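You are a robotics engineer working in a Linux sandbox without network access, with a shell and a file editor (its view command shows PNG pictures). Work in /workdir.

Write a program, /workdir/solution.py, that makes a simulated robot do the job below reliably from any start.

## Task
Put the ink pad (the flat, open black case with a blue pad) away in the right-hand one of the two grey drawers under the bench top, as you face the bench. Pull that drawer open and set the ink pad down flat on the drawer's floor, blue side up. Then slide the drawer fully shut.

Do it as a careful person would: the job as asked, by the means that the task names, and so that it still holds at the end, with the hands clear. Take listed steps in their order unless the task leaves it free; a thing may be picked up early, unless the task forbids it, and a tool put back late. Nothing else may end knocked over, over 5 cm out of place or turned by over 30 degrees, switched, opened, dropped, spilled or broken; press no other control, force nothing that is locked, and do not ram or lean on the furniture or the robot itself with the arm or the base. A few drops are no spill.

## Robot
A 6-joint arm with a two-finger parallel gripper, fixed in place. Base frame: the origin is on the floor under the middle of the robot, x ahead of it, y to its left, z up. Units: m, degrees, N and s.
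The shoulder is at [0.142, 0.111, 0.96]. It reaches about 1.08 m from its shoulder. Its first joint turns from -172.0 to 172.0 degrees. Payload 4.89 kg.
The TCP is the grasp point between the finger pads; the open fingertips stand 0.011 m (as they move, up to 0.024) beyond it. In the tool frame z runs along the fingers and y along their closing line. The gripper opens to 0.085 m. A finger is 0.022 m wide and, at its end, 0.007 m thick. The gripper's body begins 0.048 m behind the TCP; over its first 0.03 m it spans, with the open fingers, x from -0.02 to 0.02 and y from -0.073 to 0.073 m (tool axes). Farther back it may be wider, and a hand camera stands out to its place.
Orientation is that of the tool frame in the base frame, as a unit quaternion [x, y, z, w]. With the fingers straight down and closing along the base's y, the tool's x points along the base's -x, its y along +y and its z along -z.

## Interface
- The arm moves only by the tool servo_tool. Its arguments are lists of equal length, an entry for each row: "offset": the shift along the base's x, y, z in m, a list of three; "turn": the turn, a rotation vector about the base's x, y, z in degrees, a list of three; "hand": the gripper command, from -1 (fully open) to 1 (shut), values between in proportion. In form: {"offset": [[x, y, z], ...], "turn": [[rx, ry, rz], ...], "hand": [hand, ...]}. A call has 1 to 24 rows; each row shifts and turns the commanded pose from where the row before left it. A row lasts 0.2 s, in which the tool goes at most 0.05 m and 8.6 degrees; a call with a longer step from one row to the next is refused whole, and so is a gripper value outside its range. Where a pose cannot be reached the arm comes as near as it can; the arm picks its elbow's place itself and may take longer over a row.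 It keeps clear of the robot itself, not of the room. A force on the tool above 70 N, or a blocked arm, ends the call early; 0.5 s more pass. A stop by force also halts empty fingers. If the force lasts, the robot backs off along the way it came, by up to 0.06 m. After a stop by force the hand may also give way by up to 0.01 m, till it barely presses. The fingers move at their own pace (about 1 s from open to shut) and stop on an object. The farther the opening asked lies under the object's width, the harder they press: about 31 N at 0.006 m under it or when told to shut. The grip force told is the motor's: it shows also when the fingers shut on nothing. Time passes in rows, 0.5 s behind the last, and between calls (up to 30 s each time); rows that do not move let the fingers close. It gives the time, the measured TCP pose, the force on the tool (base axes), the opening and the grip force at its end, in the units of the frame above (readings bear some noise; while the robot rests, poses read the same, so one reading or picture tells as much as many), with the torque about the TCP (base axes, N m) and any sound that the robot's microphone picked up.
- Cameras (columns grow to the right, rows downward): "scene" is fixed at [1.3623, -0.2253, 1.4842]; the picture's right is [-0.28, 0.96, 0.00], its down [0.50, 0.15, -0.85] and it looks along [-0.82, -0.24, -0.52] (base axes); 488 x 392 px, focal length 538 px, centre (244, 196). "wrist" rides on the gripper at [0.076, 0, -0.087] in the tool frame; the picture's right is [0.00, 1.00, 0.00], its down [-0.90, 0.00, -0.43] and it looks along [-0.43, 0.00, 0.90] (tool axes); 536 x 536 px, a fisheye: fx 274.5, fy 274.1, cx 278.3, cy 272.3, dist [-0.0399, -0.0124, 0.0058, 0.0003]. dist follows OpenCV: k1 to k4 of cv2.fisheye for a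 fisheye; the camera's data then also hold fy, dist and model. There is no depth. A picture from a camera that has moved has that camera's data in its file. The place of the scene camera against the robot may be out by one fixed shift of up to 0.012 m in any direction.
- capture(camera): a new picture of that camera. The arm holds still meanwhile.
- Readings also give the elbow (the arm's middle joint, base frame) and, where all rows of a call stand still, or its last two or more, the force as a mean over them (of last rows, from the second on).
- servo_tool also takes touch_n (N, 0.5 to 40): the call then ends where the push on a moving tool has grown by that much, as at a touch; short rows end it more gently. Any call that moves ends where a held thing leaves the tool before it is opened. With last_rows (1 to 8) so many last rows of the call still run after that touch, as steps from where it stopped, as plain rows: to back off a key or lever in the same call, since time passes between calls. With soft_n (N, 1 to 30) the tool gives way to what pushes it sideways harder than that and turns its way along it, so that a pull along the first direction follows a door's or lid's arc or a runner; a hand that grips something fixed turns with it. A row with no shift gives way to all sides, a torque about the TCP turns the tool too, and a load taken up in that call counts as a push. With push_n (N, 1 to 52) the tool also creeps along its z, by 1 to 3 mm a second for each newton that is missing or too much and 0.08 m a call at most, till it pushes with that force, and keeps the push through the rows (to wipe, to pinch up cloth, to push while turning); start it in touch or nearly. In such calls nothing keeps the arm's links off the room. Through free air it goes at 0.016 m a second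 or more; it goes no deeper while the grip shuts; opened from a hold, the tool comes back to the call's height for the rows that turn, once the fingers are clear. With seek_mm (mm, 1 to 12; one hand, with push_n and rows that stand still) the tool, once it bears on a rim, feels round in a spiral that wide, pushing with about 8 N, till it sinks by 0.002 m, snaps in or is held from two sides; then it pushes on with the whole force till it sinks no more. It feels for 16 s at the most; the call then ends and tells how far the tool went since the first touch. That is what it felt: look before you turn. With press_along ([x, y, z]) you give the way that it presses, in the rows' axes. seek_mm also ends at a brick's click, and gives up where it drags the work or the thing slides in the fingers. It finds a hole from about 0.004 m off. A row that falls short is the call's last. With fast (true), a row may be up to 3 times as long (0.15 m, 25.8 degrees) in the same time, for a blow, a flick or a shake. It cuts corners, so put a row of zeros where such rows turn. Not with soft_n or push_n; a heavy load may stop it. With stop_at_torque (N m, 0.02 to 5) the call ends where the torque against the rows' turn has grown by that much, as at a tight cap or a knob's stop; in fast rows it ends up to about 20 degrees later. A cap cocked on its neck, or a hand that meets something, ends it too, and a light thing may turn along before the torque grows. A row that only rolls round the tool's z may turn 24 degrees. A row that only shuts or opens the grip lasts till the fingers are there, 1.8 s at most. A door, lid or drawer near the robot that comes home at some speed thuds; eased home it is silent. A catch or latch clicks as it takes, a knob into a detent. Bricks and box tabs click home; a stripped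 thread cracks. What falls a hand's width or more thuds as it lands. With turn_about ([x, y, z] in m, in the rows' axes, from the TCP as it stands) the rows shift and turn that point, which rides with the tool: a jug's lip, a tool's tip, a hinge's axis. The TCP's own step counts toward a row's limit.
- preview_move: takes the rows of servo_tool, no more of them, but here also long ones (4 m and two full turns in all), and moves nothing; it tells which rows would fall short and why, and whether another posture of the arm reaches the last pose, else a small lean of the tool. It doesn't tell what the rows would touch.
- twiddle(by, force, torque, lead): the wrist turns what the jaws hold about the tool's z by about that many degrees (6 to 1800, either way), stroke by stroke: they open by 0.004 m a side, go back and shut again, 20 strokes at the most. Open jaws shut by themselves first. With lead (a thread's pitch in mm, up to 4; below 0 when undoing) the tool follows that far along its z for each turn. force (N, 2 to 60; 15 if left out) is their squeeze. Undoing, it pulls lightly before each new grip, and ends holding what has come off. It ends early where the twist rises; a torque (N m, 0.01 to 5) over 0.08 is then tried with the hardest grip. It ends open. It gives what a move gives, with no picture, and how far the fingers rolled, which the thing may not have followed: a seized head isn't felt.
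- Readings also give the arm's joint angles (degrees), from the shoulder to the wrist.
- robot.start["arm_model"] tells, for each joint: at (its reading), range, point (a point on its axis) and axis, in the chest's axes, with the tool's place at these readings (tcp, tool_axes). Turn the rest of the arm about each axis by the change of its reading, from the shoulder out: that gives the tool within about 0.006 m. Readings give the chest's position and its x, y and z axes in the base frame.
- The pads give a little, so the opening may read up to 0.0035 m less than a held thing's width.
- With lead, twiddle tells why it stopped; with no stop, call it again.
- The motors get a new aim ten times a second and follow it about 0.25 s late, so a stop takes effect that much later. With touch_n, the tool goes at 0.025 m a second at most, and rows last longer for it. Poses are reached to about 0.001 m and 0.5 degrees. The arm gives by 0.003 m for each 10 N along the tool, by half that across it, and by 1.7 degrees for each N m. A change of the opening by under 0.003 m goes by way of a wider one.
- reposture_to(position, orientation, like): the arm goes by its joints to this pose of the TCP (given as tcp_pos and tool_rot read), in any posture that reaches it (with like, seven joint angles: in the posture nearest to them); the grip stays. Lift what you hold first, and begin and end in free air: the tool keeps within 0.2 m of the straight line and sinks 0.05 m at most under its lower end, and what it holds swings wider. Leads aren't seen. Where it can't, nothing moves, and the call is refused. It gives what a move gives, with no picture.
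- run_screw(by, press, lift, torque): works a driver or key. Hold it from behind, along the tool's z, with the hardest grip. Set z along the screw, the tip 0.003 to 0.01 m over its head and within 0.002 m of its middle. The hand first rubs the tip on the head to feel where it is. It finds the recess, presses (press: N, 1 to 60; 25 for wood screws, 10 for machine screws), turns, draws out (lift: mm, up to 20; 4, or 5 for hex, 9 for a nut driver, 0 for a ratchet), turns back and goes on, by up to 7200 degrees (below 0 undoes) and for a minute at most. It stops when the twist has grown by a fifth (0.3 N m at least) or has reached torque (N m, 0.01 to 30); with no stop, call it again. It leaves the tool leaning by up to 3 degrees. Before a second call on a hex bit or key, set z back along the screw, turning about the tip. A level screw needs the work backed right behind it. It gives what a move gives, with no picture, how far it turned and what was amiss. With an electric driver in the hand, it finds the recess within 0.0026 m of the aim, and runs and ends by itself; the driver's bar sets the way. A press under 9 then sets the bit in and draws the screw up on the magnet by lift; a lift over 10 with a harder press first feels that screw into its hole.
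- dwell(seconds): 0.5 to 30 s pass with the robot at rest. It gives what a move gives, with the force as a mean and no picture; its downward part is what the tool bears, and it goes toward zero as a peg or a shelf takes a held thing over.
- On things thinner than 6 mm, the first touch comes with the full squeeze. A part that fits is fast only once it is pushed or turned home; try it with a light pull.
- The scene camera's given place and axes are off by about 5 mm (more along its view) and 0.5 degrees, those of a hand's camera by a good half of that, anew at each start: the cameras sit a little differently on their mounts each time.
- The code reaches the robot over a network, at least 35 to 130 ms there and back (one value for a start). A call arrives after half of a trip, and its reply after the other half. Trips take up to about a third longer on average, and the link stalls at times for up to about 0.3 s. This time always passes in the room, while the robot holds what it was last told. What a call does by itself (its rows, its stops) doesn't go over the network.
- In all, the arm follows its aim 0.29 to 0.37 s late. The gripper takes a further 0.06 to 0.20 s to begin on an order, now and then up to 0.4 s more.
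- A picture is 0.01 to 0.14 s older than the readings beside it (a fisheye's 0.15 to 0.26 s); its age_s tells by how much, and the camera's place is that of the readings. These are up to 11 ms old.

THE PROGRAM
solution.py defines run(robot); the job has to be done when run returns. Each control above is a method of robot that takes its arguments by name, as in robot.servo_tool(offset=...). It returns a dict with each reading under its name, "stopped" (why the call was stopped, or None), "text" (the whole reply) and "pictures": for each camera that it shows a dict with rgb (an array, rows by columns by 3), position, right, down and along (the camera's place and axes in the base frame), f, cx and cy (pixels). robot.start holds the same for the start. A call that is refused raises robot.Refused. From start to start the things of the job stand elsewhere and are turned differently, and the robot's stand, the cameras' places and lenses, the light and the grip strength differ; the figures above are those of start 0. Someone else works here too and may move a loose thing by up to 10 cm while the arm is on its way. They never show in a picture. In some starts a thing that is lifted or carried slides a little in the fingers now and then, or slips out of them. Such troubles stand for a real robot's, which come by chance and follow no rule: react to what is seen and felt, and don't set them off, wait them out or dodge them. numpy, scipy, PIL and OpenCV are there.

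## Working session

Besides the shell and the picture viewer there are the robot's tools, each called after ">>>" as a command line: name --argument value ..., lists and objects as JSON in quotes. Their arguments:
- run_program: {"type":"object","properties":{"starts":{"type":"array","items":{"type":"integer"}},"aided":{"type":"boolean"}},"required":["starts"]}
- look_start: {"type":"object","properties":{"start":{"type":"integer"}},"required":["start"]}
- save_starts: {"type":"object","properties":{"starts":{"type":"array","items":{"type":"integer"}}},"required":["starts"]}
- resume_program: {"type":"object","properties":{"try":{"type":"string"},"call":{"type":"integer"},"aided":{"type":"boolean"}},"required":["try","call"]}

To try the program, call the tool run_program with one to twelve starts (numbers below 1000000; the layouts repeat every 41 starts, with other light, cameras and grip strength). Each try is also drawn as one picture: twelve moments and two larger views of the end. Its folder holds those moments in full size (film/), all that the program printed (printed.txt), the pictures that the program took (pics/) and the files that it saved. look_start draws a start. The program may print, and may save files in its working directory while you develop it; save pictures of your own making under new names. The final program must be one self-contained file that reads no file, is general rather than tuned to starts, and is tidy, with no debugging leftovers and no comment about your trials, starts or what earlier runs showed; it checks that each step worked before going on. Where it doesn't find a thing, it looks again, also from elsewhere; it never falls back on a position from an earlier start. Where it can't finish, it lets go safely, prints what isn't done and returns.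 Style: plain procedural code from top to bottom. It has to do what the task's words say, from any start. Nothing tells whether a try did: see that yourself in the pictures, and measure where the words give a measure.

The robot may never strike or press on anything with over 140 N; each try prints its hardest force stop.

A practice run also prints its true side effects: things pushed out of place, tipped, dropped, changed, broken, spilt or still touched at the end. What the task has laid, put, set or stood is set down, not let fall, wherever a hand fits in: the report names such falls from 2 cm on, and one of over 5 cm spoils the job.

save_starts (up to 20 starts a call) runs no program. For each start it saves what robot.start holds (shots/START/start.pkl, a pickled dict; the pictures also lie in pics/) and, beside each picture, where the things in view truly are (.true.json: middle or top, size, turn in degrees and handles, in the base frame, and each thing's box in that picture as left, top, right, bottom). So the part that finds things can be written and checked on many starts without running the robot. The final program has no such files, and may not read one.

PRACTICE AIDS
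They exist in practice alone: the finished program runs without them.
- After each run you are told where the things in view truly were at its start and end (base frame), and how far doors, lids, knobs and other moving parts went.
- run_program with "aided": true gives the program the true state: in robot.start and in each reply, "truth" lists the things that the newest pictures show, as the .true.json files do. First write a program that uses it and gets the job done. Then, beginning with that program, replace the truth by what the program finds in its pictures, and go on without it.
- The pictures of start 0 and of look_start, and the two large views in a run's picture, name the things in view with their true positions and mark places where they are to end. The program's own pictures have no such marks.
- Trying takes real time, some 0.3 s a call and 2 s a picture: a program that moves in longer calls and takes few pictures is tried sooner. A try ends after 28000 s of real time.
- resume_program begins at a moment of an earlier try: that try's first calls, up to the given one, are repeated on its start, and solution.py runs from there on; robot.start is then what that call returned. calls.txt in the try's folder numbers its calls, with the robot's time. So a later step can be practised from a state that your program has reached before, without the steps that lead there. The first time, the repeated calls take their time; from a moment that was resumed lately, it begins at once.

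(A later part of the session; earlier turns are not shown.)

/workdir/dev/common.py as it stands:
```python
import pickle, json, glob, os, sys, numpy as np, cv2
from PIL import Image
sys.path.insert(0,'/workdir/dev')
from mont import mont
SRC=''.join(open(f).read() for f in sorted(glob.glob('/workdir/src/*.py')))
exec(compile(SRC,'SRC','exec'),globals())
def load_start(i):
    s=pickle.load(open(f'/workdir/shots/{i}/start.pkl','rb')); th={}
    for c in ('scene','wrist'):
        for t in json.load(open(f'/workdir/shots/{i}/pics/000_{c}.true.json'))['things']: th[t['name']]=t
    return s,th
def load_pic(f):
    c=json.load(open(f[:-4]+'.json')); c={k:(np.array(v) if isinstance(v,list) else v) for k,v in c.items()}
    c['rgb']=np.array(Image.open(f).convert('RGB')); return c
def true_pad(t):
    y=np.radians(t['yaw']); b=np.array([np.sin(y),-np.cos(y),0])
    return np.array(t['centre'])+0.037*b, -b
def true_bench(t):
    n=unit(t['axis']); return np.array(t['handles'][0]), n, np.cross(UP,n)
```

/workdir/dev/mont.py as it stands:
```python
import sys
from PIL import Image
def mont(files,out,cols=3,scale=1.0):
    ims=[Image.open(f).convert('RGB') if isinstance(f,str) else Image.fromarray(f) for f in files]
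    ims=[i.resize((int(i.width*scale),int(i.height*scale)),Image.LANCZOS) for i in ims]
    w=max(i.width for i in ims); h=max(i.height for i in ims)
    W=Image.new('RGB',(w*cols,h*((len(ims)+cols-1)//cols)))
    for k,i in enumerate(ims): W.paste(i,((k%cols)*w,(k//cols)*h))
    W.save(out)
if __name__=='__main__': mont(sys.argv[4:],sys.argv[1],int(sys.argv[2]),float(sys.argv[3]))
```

>>> run_program --starts '[1,2,3,5,7,9,11,13,16,27,30,33]' --aided true

```text
start 1: the program ran to its end; ended at 34 s after 17 calls; force stops 0; side effects: none; picture: runs/010_start1/film.png
truly, at the start (base frame, m): right bench drawer middle [0.661, -0.822, 0.691], slid to 0.0 (shut 0.0, open 0.38); ink pad middle [0.514, -0.771, 0.858], turned -1.0 degrees
truly, at the end (base frame, m): right bench drawer middle [0.661, -0.822, 0.691], slid to 0.0 (shut 0.0, open 0.38); ink pad middle [0.607, -0.788, 0.858], turned 3.0 degrees; right-foot pink corduroy mule middle [0.377, -1.07, 0.891], turned -179.0 degrees; left-foot black cat slipper middle [0.497, -1.07, 0.894], turned 179.0 degrees; delivery tray middle [0.435, -1.075, 0.885], turned -180.0 degrees; right-foot black cat slipper middle [0.615, -1.07, 0.894], turned -178.0 degrees; left-foot pink corduroy mule middle [0.261, -1.07, 0.891], turned 178.0 degrees
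truly, parts that move: right bench drawer slides from 0 (shut) to 380 (open) mm: 0 at the start, 0 to 0 on the way, 0 at the end
  . 4.1 [0.5185, -0.4263, 0.9994] F [0.42, -0.14, 0.22] w 0.0851 J [-49, 14, 0, 102, 133, 104, 38]  
  . 7.0 [0.6635, -0.4223, 0.8208] F [0.49, -0.2, 0.14] w 0.0851 J [-33, 49, 0, 94, 176, 130, 45]  
  . 11.0 [0.6637, -0.4747, 0.7837] F [0.14, -0.13, 0.26] w 0.0851 J [-34, 67, 0, 83, 207, 141, -62]  
  . 13.2 [0.6637, -0.4747, 0.7838] F [0.03, -0.09, 0.01] w 0.0451 J [-34, 67, 0, 83, 207, 141, -62]  
  . 15.3 [0.6621, -0.5567, 0.7537] F [-0.05, -0.15, -0.21] w 0.0451 J [-39, 74, 0, 72, 206, 136, -67]  
  . 17.6 [0.6628, -0.4713, 0.7861] F [-0.37, 0.51, -0.03] w 0.0451 J [-33, 66, 0, 83, 207, 141, -62]  
  . 19.7 [0.6628, -0.4713, 0.7861] F [-0.27, 0.16, 0.2] w 0.0853 J [-33, 66, 0, 83, 207, 141, -62]  
  . 23.1 [0.6631, -0.4749, 0.9999] F [-0.13, 0.37, 0.0] w 0.0853 J [-48, 38, 0, 58, 97, 90, -47]  
  . 26.2 [0.4666, -0.7111, 0.9991] F [0.22, -0.35, 0.08] w 0.0853 J [-70, 41, 0, 57, 108, 88, -10]  
  . 29.7 [0.4667, -0.7112, 0.9996] F [0.12, -0.36, -0.52] w 0.0853 J [-74, 42, 0, 54, 101, 75, -72]  
  . 32.0 [0.5018, -0.8044, 0.9109] F [0.04, -0.33, 0.24] w 0.0853 J [-73, 65, 0, 25, 95, 75, -71]  
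lean 15
  . 34.2 [0.4525, -0.719, 0.9608] F [-0.16, 0.53, -0.18] w 0.0853 J [-75, 43, 0, 57, 106, 75, -73]

start 2: the program ran to its end; ended at 34 s after 17 calls; force stops 0; side effects: none; picture: runs/010_start2/film.png
truly, at the start (base frame, m): right bench drawer middle [0.661, -0.823, 0.691], slid to 0.0 (shut 0.0, open 0.38); ink pad middle [0.616, -0.728, 0.858], turned -127.0 degrees
truly, at the end (base frame, m): right bench drawer middle [0.661, -0.823, 0.691], slid to 0.0 (shut 0.0, open 0.38); ink pad middle [0.616, -0.728, 0.858], turned -127.0 degrees
truly, parts that move: right bench drawer slides from 0 (shut) to 380 (open) mm: 0 at the start, 0 to 0 on the way, 0 at the end
  . 4.1 [0.5881, -0.4732, 1.0002] F [-0.16, -0.37, -0.17] w 0.0851 J [-47, 25, 0, 87, 128, 104, 40]  
  . 7.0 [0.6637, -0.4234, 0.8202] F [0.1, -0.07, 0.09] w 0.0851 J [-33, 49, 0, 94, 176, 130, 45]  
  . 11.0 [0.6624, -0.4723, 0.7851] F [0.06, 0.0, 0.06] w 0.0851 J [-34, 67, 0, 83, 207, 141, -62]  
  . 13.2 [0.6624, -0.4723, 0.7851] F [0.16, -0.26, -0.1] w 0.0452 J [-34, 67, 0, 83, 207, 141, -62]  
  . 15.3 [0.6617, -0.5577, 0.7525] F [0.23, -0.27, 0.1] w 0.0452 J [-39, 74, 0, 72, 206, 136, -67]  
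  . 17.6 [0.6623, -0.4717, 0.7858] F [-0.28, 0.05, -0.23] w 0.0452 J [-33, 66, 0, 83, 207, 141, -62]  
  . 19.7 [0.6623, -0.4717, 0.7858] F [-0.14, 0.08, -0.17] w 0.0851 J [-33, 66, 0, 83, 207, 141, -62]  
  . 23.1 [0.6611, -0.4733, 0.9991] F [-0.17, 0.46, 0.46] w 0.0851 J [-48, 38, 0, 58, 97, 90, -47]  
  . 26.1 [0.5295, -0.6711, 1.0009] F [-0.19, -0.4, 0.1] w 0.0851 J [-64, 40, 0, 57, 108, 88, -9]  
  . 29.8 [0.5294, -0.6711, 1.0009] F [0.19, 0.09, 0.24] w 0.0851 J [-64, 48, 0, 41, 89, 90, 62]  
  . 32.0 [0.5888, -0.7078, 0.9121] F [0.47, -0.38, -0.3] w 0.0851 J [-61, 63, 0, 25, 89, 90, 65]  
lean 0
  . 34.3 [0.5317, -0.6249, 0.9626] F [-0.43, 0.31, -0.12] w 0.0851 J [-62, 42, 0, 58, 100, 90, 64]

start 3: the program ran to its end; ended at 34 s after 17 calls; force stops 0; side effects: none; picture: runs/010_start3/film.png
truly, at the start (base frame, m): right bench drawer middle [1.049, -0.114, 0.691], slid to 0.0 (shut 0.0, open 0.38); ink pad middle [0.905, -0.188, 0.858], turned 153.0 degrees
truly, at the end (base frame, m): right bench drawer middle [1.049, -0.114, 0.691], slid to 0.0 (shut 0.0, open 0.38); ink pad middle [0.905, -0.188, 0.858], turned 153.0 degrees; left-foot black cat slipper middle [1.108, -0.405, 0.894], turned -136.0 degrees; right-foot pink corduroy mule middle [1.024, -0.489, 0.891], turned -134.0 degrees; delivery tray middle [1.068, -0.452, 0.885], turned -135.0 degrees; right-foot black cat slipper middle [1.191, -0.322, 0.894], turned -133.0 degrees; left-foot pink corduroy mule middle [0.941, -0.572, 0.891], turned -137.0 degrees
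truly, parts that move: right bench drawer slides from 0 (shut) to 380 (open) mm: 0 at the start, 0 to 0 on the way, 0 at the end
  . 4.5 [0.693, 0.0618, 0.9983] F [0.42, 0.39, 0.1] w 0.0853 J [-1, 16, 0, 100, 132, 104, 40]  
  . 7.4 [0.7665, 0.1655, 0.8219] F [0.3, -0.04, 0.33] w 0.0853 J [15, 48, 0, 96, 175, 131, 46]  
  . 11.5 [0.7973, 0.1315, 0.7828] F [-0.11, -0.14, 0.27] w 0.0853 J [14, 66, 0, 86, 207, 143, -60]  
  . 13.9 [0.7973, 0.1315, 0.7827] F [-0.01, 0.04, 0.04] w 0.0449 J [14, 66, 0, 86, 207, 143, -60]  
  . 16.1 [0.8601, 0.0732, 0.7556] F [0.0, 0.1, 0.12] w 0.0449 J [8, 72, 0, 75, 207, 138, -65]  
  . 18.4 [0.7987, 0.1296, 0.7834] F [-0.1, -0.03, 0.13] w 0.0449 J [14, 66, 0, 86, 207, 143, -60]  
  . 20.6 [0.7988, 0.1295, 0.7834] F [0.01, 0.16, 0.07] w 0.0851 J [14, 66, 0, 86, 207, 143, -60]  
  . 24.0 [0.8016, 0.1324, 1.0] F [-0.37, 0.2, 0.17] w 0.0851 J [0, 36, 0, 62, 98, 89, -46]  
  . 27.2 [0.834, -0.1477, 0.9982] F [-0.13, -0.39, 0.4] w 0.0851 J [-21, 36, 0, 65, 111, 88, -10]  
  . 29.5 [0.8344, -0.1474, 1.0004] F [-0.05, 0.26, -0.03] w 0.0851 J [-20, 42, 0, 52, 94, 90, 6]  
  . 31.9 [0.9179, -0.1575, 0.9124] F [0.19, -0.19, 0.02] w 0.0851 J [-19, 60, 0, 31, 92, 90, 7]  
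lean 0
  . 34.1 [0.8222, -0.1378, 0.9625] F [-0.56, 0.01, 0.06] w 0.0851 J [-20, 41, 0, 60, 101, 90, 6]

start 5: the program ran to its end; ended at 34 s after 17 calls; force stops 0; side effects: none; picture: runs/010_start5/film.png
truly, at the start (base frame, m): right bench drawer middle [1.085, -0.149, 0.691], slid to 0.0 (shut 0.0, open 0.38); ink pad middle [0.986, -0.136, 0.858], turned -130.0 degrees
truly, at the end (base frame, m): right bench drawer middle [1.085, -0.149, 0.691], slid to 0.0 (shut 0.0, open 0.38); ink pad middle [1.001, -0.189, 0.858], turned -122.0 degrees; left-foot black cat slipper middle [1.144, -0.44, 0.894], turned -136.0 degrees
truly, parts that move: right bench drawer slides from 0 (shut) to 380 (open) mm: 0 at the start, 0 to 0 on the way, 0 at the end
  . 3.7 [0.7601, 0.0773, 1.0001] F [0.36, 0.03, -0.04] w 0.0849 J [0, 24, 0, 87, 127, 105, 43]  
  . 6.4 [0.8031, 0.1332, 0.8191] F [-0.24, -0.29, 0.12] w 0.0849 J [11, 50, 0, 91, 174, 129, 45]  
  . 10.5 [0.8393, 0.0997, 0.7862] F [-0.04, 0.03, 0.04] w 0.0849 J [11, 68, 0, 79, 204, 142, -62]  
  . 12.7 [0.8393, 0.0998, 0.7863] F [0.07, -0.01, 0.12] w 0.045 J [11, 68, 0, 79, 204, 142, -62]  
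  . 14.8 [0.8973, 0.0386, 0.7536] F [0.4, -0.27, 0.06] w 0.045 J [5, 75, 0, 67, 204, 137, -67]  
  . 17.1 [0.8389, 0.1004, 0.7863] F [-0.42, -0.13, -0.29] w 0.045 J [11, 68, 0, 79, 204, 142, -62]  
  . 19.5 [0.8389, 0.1003, 0.7863] F [-0.05, 0.05, 0.03] w 0.0851 J [11, 68, 0, 79, 204, 142, -62]  
  . 22.9 [0.8392, 0.0995, 0.9995] F [-0.35, 0.37, -0.11] w 0.0851 J [-2, 42, 0, 53, 94, 90, -47]  
  . 25.9 [0.8579, -0.11, 0.9994] F [0.35, -0.2, 0.26] w 0.0851 J [-18, 38, 0, 61, 110, 88, -10]  
  . 29.2 [0.8577, -0.11, 1.0002] F [-0.03, 0.32, 0.4] w 0.0851 J [-18, 43, 0, 51, 96, 85, -68]  
  . 31.6 [0.9566, -0.1159, 0.9118] F [-0.03, -0.31, 0.39] w 0.0851 J [-17, 67, 0, 19, 88, 85, -67]  
lean 5
  . 33.9 [0.8583, -0.1023, 0.9636] F [-0.38, -0.1, 0.21] w 0.0851 J [-18, 44, 0, 55, 101, 85, -68]

start 7: the program ran to its end; ended at 32 s after 17 calls; force stops 0; side effects: none; picture: runs/010_start7/film.png
truly, at the start (base frame, m): right bench drawer middle [1.049, -0.184, 0.691], slid to 0.0 (shut 0.0, open 0.38); ink pad middle [0.937, -0.139, 0.858], turned 153.0 degrees
truly, at the end (base frame, m): right bench drawer middle [1.049, -0.184, 0.691], slid to 0.0 (shut 0.0, open 0.38); ink pad middle [0.896, -0.177, 0.858], turned 152.0 degrees
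truly, parts that move: right bench drawer slides from 0 (shut) to 380 (open) mm: 0 at the start, 0 to 0 on the way, 0 at the end
  . 3.1 [0.7689, 0.076, 0.9999] F [0.1, -0.19, -0.05] w 0.0855 J [0, 25, 0, 85, 127, 105, 43]  
  . 5.7 [0.7655, 0.0977, 0.8196] F [0.0, 0.26, 0.3] w 0.0855 J [9, 47, 0, 100, 182, 128, 41]  
  . 9.7 [0.8022, 0.0638, 0.7846] F [0.04, -0.14, 0.07] w 0.0855 J [8, 65, 0, 88, 213, 139, -65]  
  . 11.9 [0.8022, 0.0638, 0.7846] F [-0.06, -0.12, 0.02] w 0.0454 J [8, 65, 0, 88, 213, 139, -65]  
  . 14.0 [0.8618, 0.0036, 0.7545] F [0.25, 0.09, -0.23] w 0.0454 J [2, 72, 0, 77, 212, 133, -70]  
  . 16.2 [0.8021, 0.0617, 0.784] F [-0.16, 0.24, 0.06] w 0.0454 J [8, 65, 0, 88, 213, 138, -65]  
  . 18.4 [0.8021, 0.0617, 0.784] F [0.16, -0.04, -0.04] w 0.0855 J [8, 65, 0, 88, 213, 138, -65]  
  . 21.7 [0.8009, 0.0639, 1.0014] F [-0.27, 0.23, 0.41] w 0.0855 J [-5, 35, 0, 64, 99, 90, -50]  
  . 24.7 [0.8585, -0.1006, 0.9997] F [0.49, -0.27, 0.03] w 0.0855 J [-17, 38, 0, 61, 110, 88, -10]  
  . 27.0 [0.8588, -0.1004, 0.9996] F [-0.01, -0.13, 0.31] w 0.0855 J [-16, 42, 0, 54, 101, 90, 10]  
  . 29.3 [0.9488, -0.1061, 0.9107] F [0.19, -0.13, 0.22] w 0.0855 J [-15, 61, 0, 30, 97, 91, 11]  
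lean 5
  . 31.6 [0.8511, -0.0955, 0.9623] F [-0.13, 0.26, -0.07] w 0.0855 J [-16, 41, 0, 60, 106, 90, 10]

start 9: the program ran to its end; ended at 35 s after 17 calls; force stops 0; side effects: none; picture: runs/010_start9/film.png
truly, at the start (base frame, m): right bench drawer middle [0.611, -0.822, 0.691], slid to 0.0 (shut 0.0, open 0.38); ink pad middle [0.46, -0.742, 0.858], turned -179.0 degrees
truly, at the end (base frame, m): right bench drawer middle [0.611, -0.822, 0.691], slid to 0.0 (shut 0.0, open 0.38); ink pad middle [0.46, -0.742, 0.858], turned -179.0 degrees; right-foot pink corduroy mule middle [0.327, -1.07, 0.891], turned -179.0 degrees
truly, parts that move: right bench drawer slides from 0 (shut) to 380 (open) mm: 0 at the start, 0 to 0 on the way, 0 at the end
  . 4.1 [0.4594, -0.4391, 1.0008] F [0.27, -0.39, 0.11] w 0.0853 J [-55, 10, 0, 108, 136, 102, 33]  
  . 7.0 [0.6172, -0.4223, 0.8195] F [0.21, 0.01, 0.36] w 0.0853 J [-35, 46, 0, 102, 183, 128, 42]  
  . 11.1 [0.6152, -0.4747, 0.7848] F [0.42, -0.1, 0.12] w 0.0853 J [-36, 64, 0, 91, 214, 140, -64]  
  . 13.3 [0.6151, -0.4747, 0.7848] F [0.17, 0.03, 0.11] w 0.045 J [-36, 64, 0, 91, 214, 139, -64]  
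  . 15.4 [0.6127, -0.5577, 0.7539] F [-0.14, -0.09, 0.27] w 0.045 J [-42, 71, 0, 81, 214, 134, -69]  
  . 17.7 [0.6134, -0.4717, 0.7851] F [-0.55, 0.32, 0.02] w 0.045 J [-36, 64, 0, 92, 215, 139, -64]  
  . 19.9 [0.6133, -0.4717, 0.7851] F [-0.09, -0.23, 0.18] w 0.0851 J [-36, 64, 0, 92, 215, 139, -64]  
  . 23.3 [0.6154, -0.4736, 1.0005] F [0.07, 0.28, 0.2] w 0.0851 J [-51, 33, 0, 67, 100, 90, -50]  
  . 26.4 [0.4077, -0.6283, 0.9993] F [-0.14, -0.18, 0.2] w 0.0851 J [-72, 26, 0, 80, 117, 88, -11]  
  . 29.8 [0.4082, -0.6279, 0.9986] F [0.07, 0.07, -0.06] w 0.0851 J [-71, 31, 0, 70, 102, 89, -72]  
  . 32.3 [0.4598, -0.7068, 0.9128] F [0.14, -0.3, -0.07] w 0.0851 J [-70, 48, 0, 54, 102, 89, -70]  
lean 0
  . 34.7 [0.4108, -0.6201, 0.9625] F [-0.15, 0.31, -0.33] w 0.0851 J [-71, 32, 0, 75, 107, 89, -72]

start 11: the program ran to its end; ended at 34 s after 17 calls; force stops 0; side effects: none; picture: runs/010_start11/film.png
truly, at the start (base frame, m): right bench drawer middle [0.561, -0.822, 0.691], slid to 0.0 (shut 0.0, open 0.38); ink pad middle [0.401, -0.759, 0.858], turned -116.0 degrees
truly, at the end (base frame, m): right bench drawer middle [0.561, -0.822, 0.691], slid to 0.0 (shut 0.0, open 0.38); ink pad middle [0.401, -0.759, 0.858], turned -116.0 degrees; right-foot pink corduroy mule middle [0.277, -1.07, 0.891], turned -179.0 degrees; left-foot black cat slipper middle [0.397, -1.07, 0.894], turned 179.0 degrees; delivery tray middle [0.335, -1.075, 0.885], turned -180.0 degrees; left-foot pink corduroy mule middle [0.161, -1.07, 0.891], turned 178.0 degrees
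truly, parts that move: right bench drawer slides from 0 (shut) to 380 (open) mm: 0 at the start, 0 to 0 on the way, 0 at the end
  . 4.1 [0.3414, -0.4601, 0.9994] F [-0.17, -0.47, 0.23] w 0.0854 J [-69, 1, 0, 118, 140, 97, 19]  
  . 7.3 [0.565, -0.4238, 0.8217] F [0.12, -0.16, 0.3] w 0.0854 J [-39, 43, 0, 110, 190, 126, 38]  
  . 11.4 [0.5592, -0.4728, 0.7845] F [-0.12, -0.17, 0.13] w 0.0854 J [-40, 62, 0, 100, 224, 136, -67]  
  . 13.6 [0.5593, -0.4727, 0.7845] F [-0.13, -0.24, 0.22] w 0.0452 J [-40, 62, 0, 100, 223, 136, -67]  
  . 15.7 [0.5632, -0.5571, 0.7545] F [-0.01, -0.61, 0.25] w 0.0452 J [-46, 69, 0, 89, 221, 131, -71]  
  . 18.0 [0.5627, -0.4741, 0.7836] F [0.03, 0.25, 0.05] w 0.0452 J [-39, 62, 0, 99, 223, 136, -67]  
  . 20.1 [0.5626, -0.4742, 0.7837] F [0.04, -0.07, -0.05] w 0.0853 J [-39, 62, 0, 99, 223, 136, -67]  
  . 23.5 [0.563, -0.4709, 1.0] F [-0.01, 0.37, 0.22] w 0.0853 J [-54, 27, 0, 76, 104, 90, -54]  
  . 26.9 [0.3068, -0.6835, 0.9996] F [0.06, -0.23, 0.21] w 0.0853 J [-81, 27, 0, 79, 117, 87, -11]  
  . 29.7 [0.3067, -0.6839, 1.0004] F [0.02, 0.43, -0.02] w 0.0853 J [-80, 32, 0, 68, 100, 89, 35]  
  . 32.1 [0.37, -0.7426, 0.9143] F [0.09, -0.18, -0.18] w 0.0853 J [-76, 47, 0, 56, 103, 90, 39]  
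lean 0
  . 34.4 [0.3347, -0.6496, 0.963] F [-0.02, 0.56, -0.01] w 0.0853 J [-77, 31, 0, 76, 107, 90, 38]

start 13: the program ran to its end; ended at 34 s after 17 calls; force stops 0; side effects: none; picture: runs/010_start13/film.png
truly, at the start (base frame, m): right bench drawer middle [0.561, -0.772, 0.691], slid to 0.0 (shut 0.0, open 0.38); ink pad middle [0.472, -0.652, 0.858], turned 59.0 degrees
truly, at the end (base frame, m): right bench drawer middle [0.561, -0.772, 0.691], slid to 0.0 (shut 0.0, open 0.38); ink pad middle [0.472, -0.652, 0.858], turned 59.0 degrees; left-foot black cat slipper middle [0.397, -1.02, 0.894], turned 179.0 degrees; right-foot black cat slipper middle [0.515, -1.02, 0.894], turned -178.0 degrees
truly, parts that move: right bench drawer slides from 0 (shut) to 380 (open) mm: 0 at the start, 0 to 0 on the way, 0 at the end
  . 4.0 [0.4997, -0.3874, 1.0] F [0.0, -0.13, -0.14] w 0.0851 J [-48, 9, 0, 108, 134, 104, 39]  
  . 6.6 [0.5599, -0.3728, 0.82] F [0.22, 0.02, 0.4] w 0.0851 J [-35, 41, 0, 115, 192, 128, 41]  
  . 10.6 [0.5612, -0.4223, 0.7848] F [-0.13, 0.24, 0.28] w 0.0851 J [-35, 61, 0, 104, 224, 140, -65]  
  . 12.9 [0.5612, -0.4223, 0.7848] F [-0.09, 0.07, -0.03] w 0.0454 J [-35, 61, 0, 104, 224, 140, -65]  
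  . 15.0 [0.5626, -0.5072, 0.7542] F [0.31, -0.28, -0.45] w 0.0454 J [-42, 67, 0, 94, 224, 134, -70]  
  . 17.2 [0.5616, -0.4235, 0.7847] F [0.26, -0.25, 0.1] w 0.0454 J [-35, 61, 0, 104, 224, 139, -65]  
  . 19.2 [0.5615, -0.4235, 0.7846] F [0.04, -0.04, -0.2] w 0.0851 J [-35, 61, 0, 104, 224, 139, -65]  
  . 22.6 [0.5601, -0.4229, 1.0003] F [-0.07, 0.27, 0.2] w 0.0851 J [-52, 22, 0, 83, 106, 89, -52]  
  . 25.7 [0.4461, -0.5907, 0.9988] F [-0.04, -0.22, 0.01] w 0.0851 J [-68, 25, 0, 83, 118, 88, -11]  
  . 29.1 [0.4462, -0.5907, 0.9992] F [0.14, -0.2, 0.47] w 0.0851 J [-67, 29, 0, 73, 103, 90, 53]  
  . 31.4 [0.5017, -0.671, 0.9143] F [0.08, -0.55, -0.52] w 0.0851 J [-66, 47, 0, 56, 103, 90, 54]  
lean 0
  . 33.8 [0.4465, -0.5875, 0.9648] F [-0.2, 0.11, 0.1] w 0.0851 J [-67, 30, 0, 76, 107, 89, 53]

start 16: the program ran to its end; ended at 34 s after 17 calls; force stops 0; side effects: none; picture: runs/010_start16/film.png
truly, at the start (base frame, m): right bench drawer middle [0.561, -0.822, 0.691], slid to 0.0 (shut 0.0, open 0.38); ink pad middle [0.547, -0.816, 0.858], turned -172.0 degrees
truly, at the end (base frame, m): right bench drawer middle [0.561, -0.822, 0.691], slid to 0.0 (shut 0.0, open 0.38); ink pad middle [0.547, -0.816, 0.858], turned -172.0 degrees; right-foot black cat slipper middle [0.515, -1.07, 0.894], turned -178.0 degrees; left-foot black cat slipper middle [0.397, -1.07, 0.894], turned 179.0 degrees; delivery tray middle [0.335, -1.075, 0.885], turned -180.0 degrees; right-foot pink corduroy mule middle [0.277, -1.07, 0.891], turned -179.0 degrees; right-foot grey fur-lined slipper middle [0.669, -1.07, 0.896], turned 14.0 degrees
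truly, parts that move: right bench drawer slides from 0 (shut) to 380 (open) mm: 0 at the start, 0 to 0 on the way, 0 at the end
  . 4.0 [0.5419, -0.4476, 1.0009] F [0.1, -0.23, 0.09] w 0.0849 J [-49, 18, 0, 97, 132, 104, 37]  
  . 6.7 [0.5592, -0.423, 0.8204] F [-0.11, 0.02, 0.02] w 0.0849 J [-39, 42, 0, 112, 192, 125, 37]  
  . 10.8 [0.5614, -0.4722, 0.7844] F [-0.33, 0.06, 0.12] w 0.0849 J [-40, 62, 0, 100, 224, 135, -68]  
  . 12.9 [0.5614, -0.4722, 0.7844] F [0.1, -0.13, -0.08] w 0.0452 J [-40, 62, 0, 100, 224, 135, -68]  
  . 15.0 [0.5611, -0.5561, 0.7528] F [0.14, 0.0, -0.09] w 0.0452 J [-46, 69, 0, 89, 222, 130, -72]  
  . 17.2 [0.5598, -0.4739, 0.7856] F [-0.46, 0.28, 0.03] w 0.0452 J [-40, 62, 0, 100, 224, 135, -68]  
  . 19.3 [0.5598, -0.4739, 0.7856] F [-0.03, -0.09, 0.05] w 0.0851 J [-40, 62, 0, 100, 224, 135, -68]  
  . 22.7 [0.5623, -0.473, 0.9996] F [0.07, 0.42, 0.37] w 0.0851 J [-54, 27, 0, 76, 103, 90, -54]  
  . 25.8 [0.4905, -0.7107, 1.0003] F [0.01, -0.36, -0.17] w 0.0851 J [-68, 42, 0, 54, 107, 87, -10]  
  . 29.4 [0.4915, -0.7101, 1.0002] F [0.06, 0.29, 0.15] w 0.0851 J [-72, 45, 0, 48, 96, 75, -79]  
  . 31.8 [0.5301, -0.7832, 0.9102] F [0.12, -0.13, -0.27] w 0.0851 J [-71, 66, 0, 22, 91, 75, -78]  
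lean 15
  . 34.0 [0.4779, -0.6987, 0.9605] F [-0.32, 0.33, 0.18] w 0.0851 J [-73, 44, 0, 57, 103, 75, -80]

start 27: the program ran to its end; ended at 33 s after 17 calls; force stops 0; side effects: none; picture: runs/010_start27/film.png
truly, at the start (base frame, m): right bench drawer middle [1.085, -0.149, 0.691], slid to 0.0 (shut 0.0, open 0.38); ink pad middle [1.025, -0.182, 0.858], turned 136.0 degrees
truly, at the end (base frame, m): right bench drawer middle [1.085, -0.149, 0.691], slid to 0.0 (shut 0.0, open 0.38); ink pad middle [1.025, -0.182, 0.858], turned 136.0 degrees; right-foot black cat slipper middle [1.227, -0.357, 0.894], turned -133.0 degrees; left-foot black cat slipper middle [1.144, -0.44, 0.894], turned -136.0 degrees; right-foot pink corduroy mule middle [1.059, -0.525, 0.891], turned -134.0 degrees; delivery tray middle [1.103, -0.488, 0.885], turned -135.0 degrees; right-foot grey fur-lined slipper middle [1.335, -0.248, 0.896], turned 59.0 degrees
truly, parts that move: right bench drawer slides from 0 (shut) to 380 (open) mm: 0 at the start, 0 to 0 on the way, 0 at the end
  . 3.1 [0.7881, 0.0951, 1.0011] F [0.38, 0.23, 0.1] w 0.0854 J [2, 28, 0, 81, 125, 105, 44]  
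  . 5.7 [0.8004, 0.1316, 0.8192] F [0.18, 0.31, 0.33] w 0.0854 J [11, 50, 0, 92, 176, 129, 43]  
  . 9.8 [0.8374, 0.0986, 0.784] F [-0.24, 0.06, 0.07] w 0.0854 J [11, 68, 0, 80, 205, 141, -63]  
  . 11.9 [0.8374, 0.0986, 0.784] F [-0.21, 0.15, -0.02] w 0.0453 J [11, 68, 0, 80, 205, 141, -63]  
  . 14.0 [0.8973, 0.0389, 0.754] F [0.25, 0.07, -0.02] w 0.0453 J [5, 75, 0, 68, 204, 136, -67]  
  . 16.2 [0.8375, 0.0961, 0.7854] F [-0.37, 0.27, -0.34] w 0.0453 J [11, 68, 0, 80, 205, 140, -63]  
  . 18.4 [0.8375, 0.0961, 0.7854] F [-0.06, -0.22, 0.0] w 0.0853 J [11, 68, 0, 80, 205, 140, -63]  
  . 21.7 [0.8369, 0.0971, 1.0002] F [-0.48, 0.39, 0.24] w 0.0853 J [-2, 41, 0, 53, 94, 89, -48]  
  . 24.6 [0.9546, -0.1499, 1.0002] F [0.46, -0.15, -0.06] w 0.0853 J [-18, 59, 0, 23, 93, 88, -8]  
  . 28.0 [0.954, -0.1492, 1.0004] F [0.02, -0.24, 0.21] w 0.0853 J [-14, 49, 0, 50, 126, 104, 26]  
  . 30.3 [1.0327, -0.1416, 0.9063] F [0.27, 0.15, 0.07] w 0.0853 J [-12, 69, 0, 26, 121, 105, 28]  
lean 30
  . 32.5 [0.934, -0.1253, 0.9586] F [-0.36, 0.33, 0.26] w 0.0853 J [-12, 47, 0, 60, 134, 105, 27]

start 30: the program ran to its end; ended at 33 s after 17 calls; force stops 0; side effects: none; picture: runs/010_start30/film.png
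truly, at the start (base frame, m): right bench drawer middle [1.049, -0.184, 0.691], slid to 0.0 (shut 0.0, open 0.38); ink pad middle [1.036, -0.17, 0.858], turned -40.0 degrees
truly, at the end (base frame, m): right bench drawer middle [1.049, -0.184, 0.691], slid to 0.0 (shut 0.0, open 0.38); ink pad middle [1.036, -0.17, 0.858], turned -40.0 degrees; right-foot black cat slipper middle [1.191, -0.392, 0.894], turned -133.0 degrees; left-foot black cat slipper middle [1.108, -0.475, 0.894], turned -136.0 degrees; delivery tray middle [1.068, -0.523, 0.885], turned -135.0 degrees; right-foot pink corduroy mule middle [1.024, -0.56, 0.891], turned -134.0 degrees; right-foot grey fur-lined slipper middle [1.3, -0.283, 0.896], turned 59.0 degrees
truly, parts that move: right bench drawer slides from 0 (shut) to 380 (open) mm: 0 at the start, 0 to 0 on the way, 0 at the end
  . 3.1 [0.7526, 0.0653, 0.998] F [0.42, -0.41, -0.12] w 0.0848 J [0, 23, 0, 89, 128, 105, 42]  
  . 5.8 [0.7679, 0.0994, 0.8216] F [-0.14, 0.13, 0.12] w 0.0848 J [9, 47, 0, 99, 181, 128, 42]  
  . 9.9 [0.8014, 0.0628, 0.7855] F [-0.05, 0.15, 0.19] w 0.0848 J [8, 65, 0, 89, 212, 139, -64]  
  . 12.1 [0.8013, 0.0629, 0.7854] F [0.15, -0.03, 0.05] w 0.0453 J [8, 65, 0, 89, 212, 139, -64]  
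  . 14.3 [0.8619, 0.0044, 0.7547] F [0.34, 0.2, 0.03] w 0.0453 J [2, 72, 0, 77, 211, 134, -69]  
  . 16.6 [0.8008, 0.0634, 0.7838] F [-0.35, -0.34, 0.12] w 0.0453 J [8, 65, 0, 89, 212, 139, -64]  
  . 18.8 [0.8009, 0.0634, 0.7838] F [0.12, -0.03, -0.08] w 0.0852 J [8, 65, 0, 89, 212, 139, -64]  
  . 22.1 [0.8037, 0.0654, 0.9994] F [-0.2, -0.07, 0.34] w 0.0852 J [-5, 35, 0, 64, 99, 89, -50]  
  . 25.3 [0.9188, -0.181, 1.0003] F [0.21, -0.21, -0.01] w 0.0852 J [-21, 51, 0, 38, 99, 88, -9]  
  . 28.2 [0.9194, -0.181, 1.0011] F [-0.11, 0.18, -0.02] w 0.0852 J [-18, 47, 0, 50, 115, 97, 20]  
  . 30.6 [1.0003, -0.1846, 0.9104] F [0.21, -0.26, -0.04] w 0.0852 J [-17, 66, 0, 26, 112, 97, 21]  
lean 20
  . 32.9 [0.9026, -0.1653, 0.9593] F [-0.44, 0.07, 0.22] w 0.0852 J [-18, 45, 0, 60, 124, 97, 20]

start 33: the program crashed; ended at 10 s after 6 calls; force stops 0; side effects: none; picture: runs/010_start33/film.png
truly, at the start (base frame, m): right bench drawer middle [0.622, -0.589, 0.691], slid to 0.0 (shut 0.0, open 0.38); ink pad middle [0.567, -0.618, 0.858], turned -145.0 degrees
truly, at the end (base frame, m): right bench drawer middle [0.622, -0.589, 0.691], slid to 0.0 (shut 0.0, open 0.38); ink pad middle [0.567, -0.618, 0.858], turned -145.0 degrees
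truly, parts that move: right bench drawer slides from 0 (shut) to 380 (open) mm: 0 at the start, 0 to 0 on the way, 0 at the end
  . 3.2 [0.2323, -0.5893, 0.9998] F [0.24, -0.13, 0.16] w 0.0855 J [-95, 15, 0, 95, 109, 68, -95]  
  . 5.8 [0.2224, -0.5897, 0.8199] F [0.15, 0.2, -0.14] w 0.0855 J [-105, 33, 0, 107, 124, 42, -113]  
  . 8.6 [0.2602, -0.5884, 0.7965] F [0.2, -0.4, 0.6] w 0.0855 J [-105, 40, 0, 111, 131, 28, -175]  {'out of reach, approached as far as the arm can': 'row 10 (row 10: joint 6 at its end (1 is at the shoulder); short by 0.003 m and 6.0 degrees)'}
  . 9.7 [0.2637, -0.5894, 0.7954] F [0.5, 0.6, 0.4] w 0.0855 J [-104, 40, 0, 111, 133, 28, -175]  {'out of reach, approached as far as the arm can': 'row 2 (row 2: joint 6 at its end (1 is at the shoulder); short by 0.003 m and 5.0 degrees)'}
Traceback (most recent call last):
  File "solution.py", line 372, in run
    go(job,h-R[:,2]*0.16,R); set_opening(job,0.045)
    ~~^^^^^^^^^^^^^^^^^^^^^
  File "solution.py", line 332, in go
    raise Unfinished("the arm can't reach a place that it needs")
<run_path>.Unfinished: the arm can't reach a place that it needs
```

```bash
cd /workdir/dev; cat > v1.py <<'E'
from common import *
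ims=[]
for i in (1,5,11,27):
    for v in ('v1','v2','v3','v4','v5'):
        ims.append(pickle.load(open(f'../runs/010_start{i}/{v}.pkl','rb'))['pic']['rgb'])
mont(ims,'v.png',5,0.72)
E
python3 v1.py
```

```text
(no output)
```

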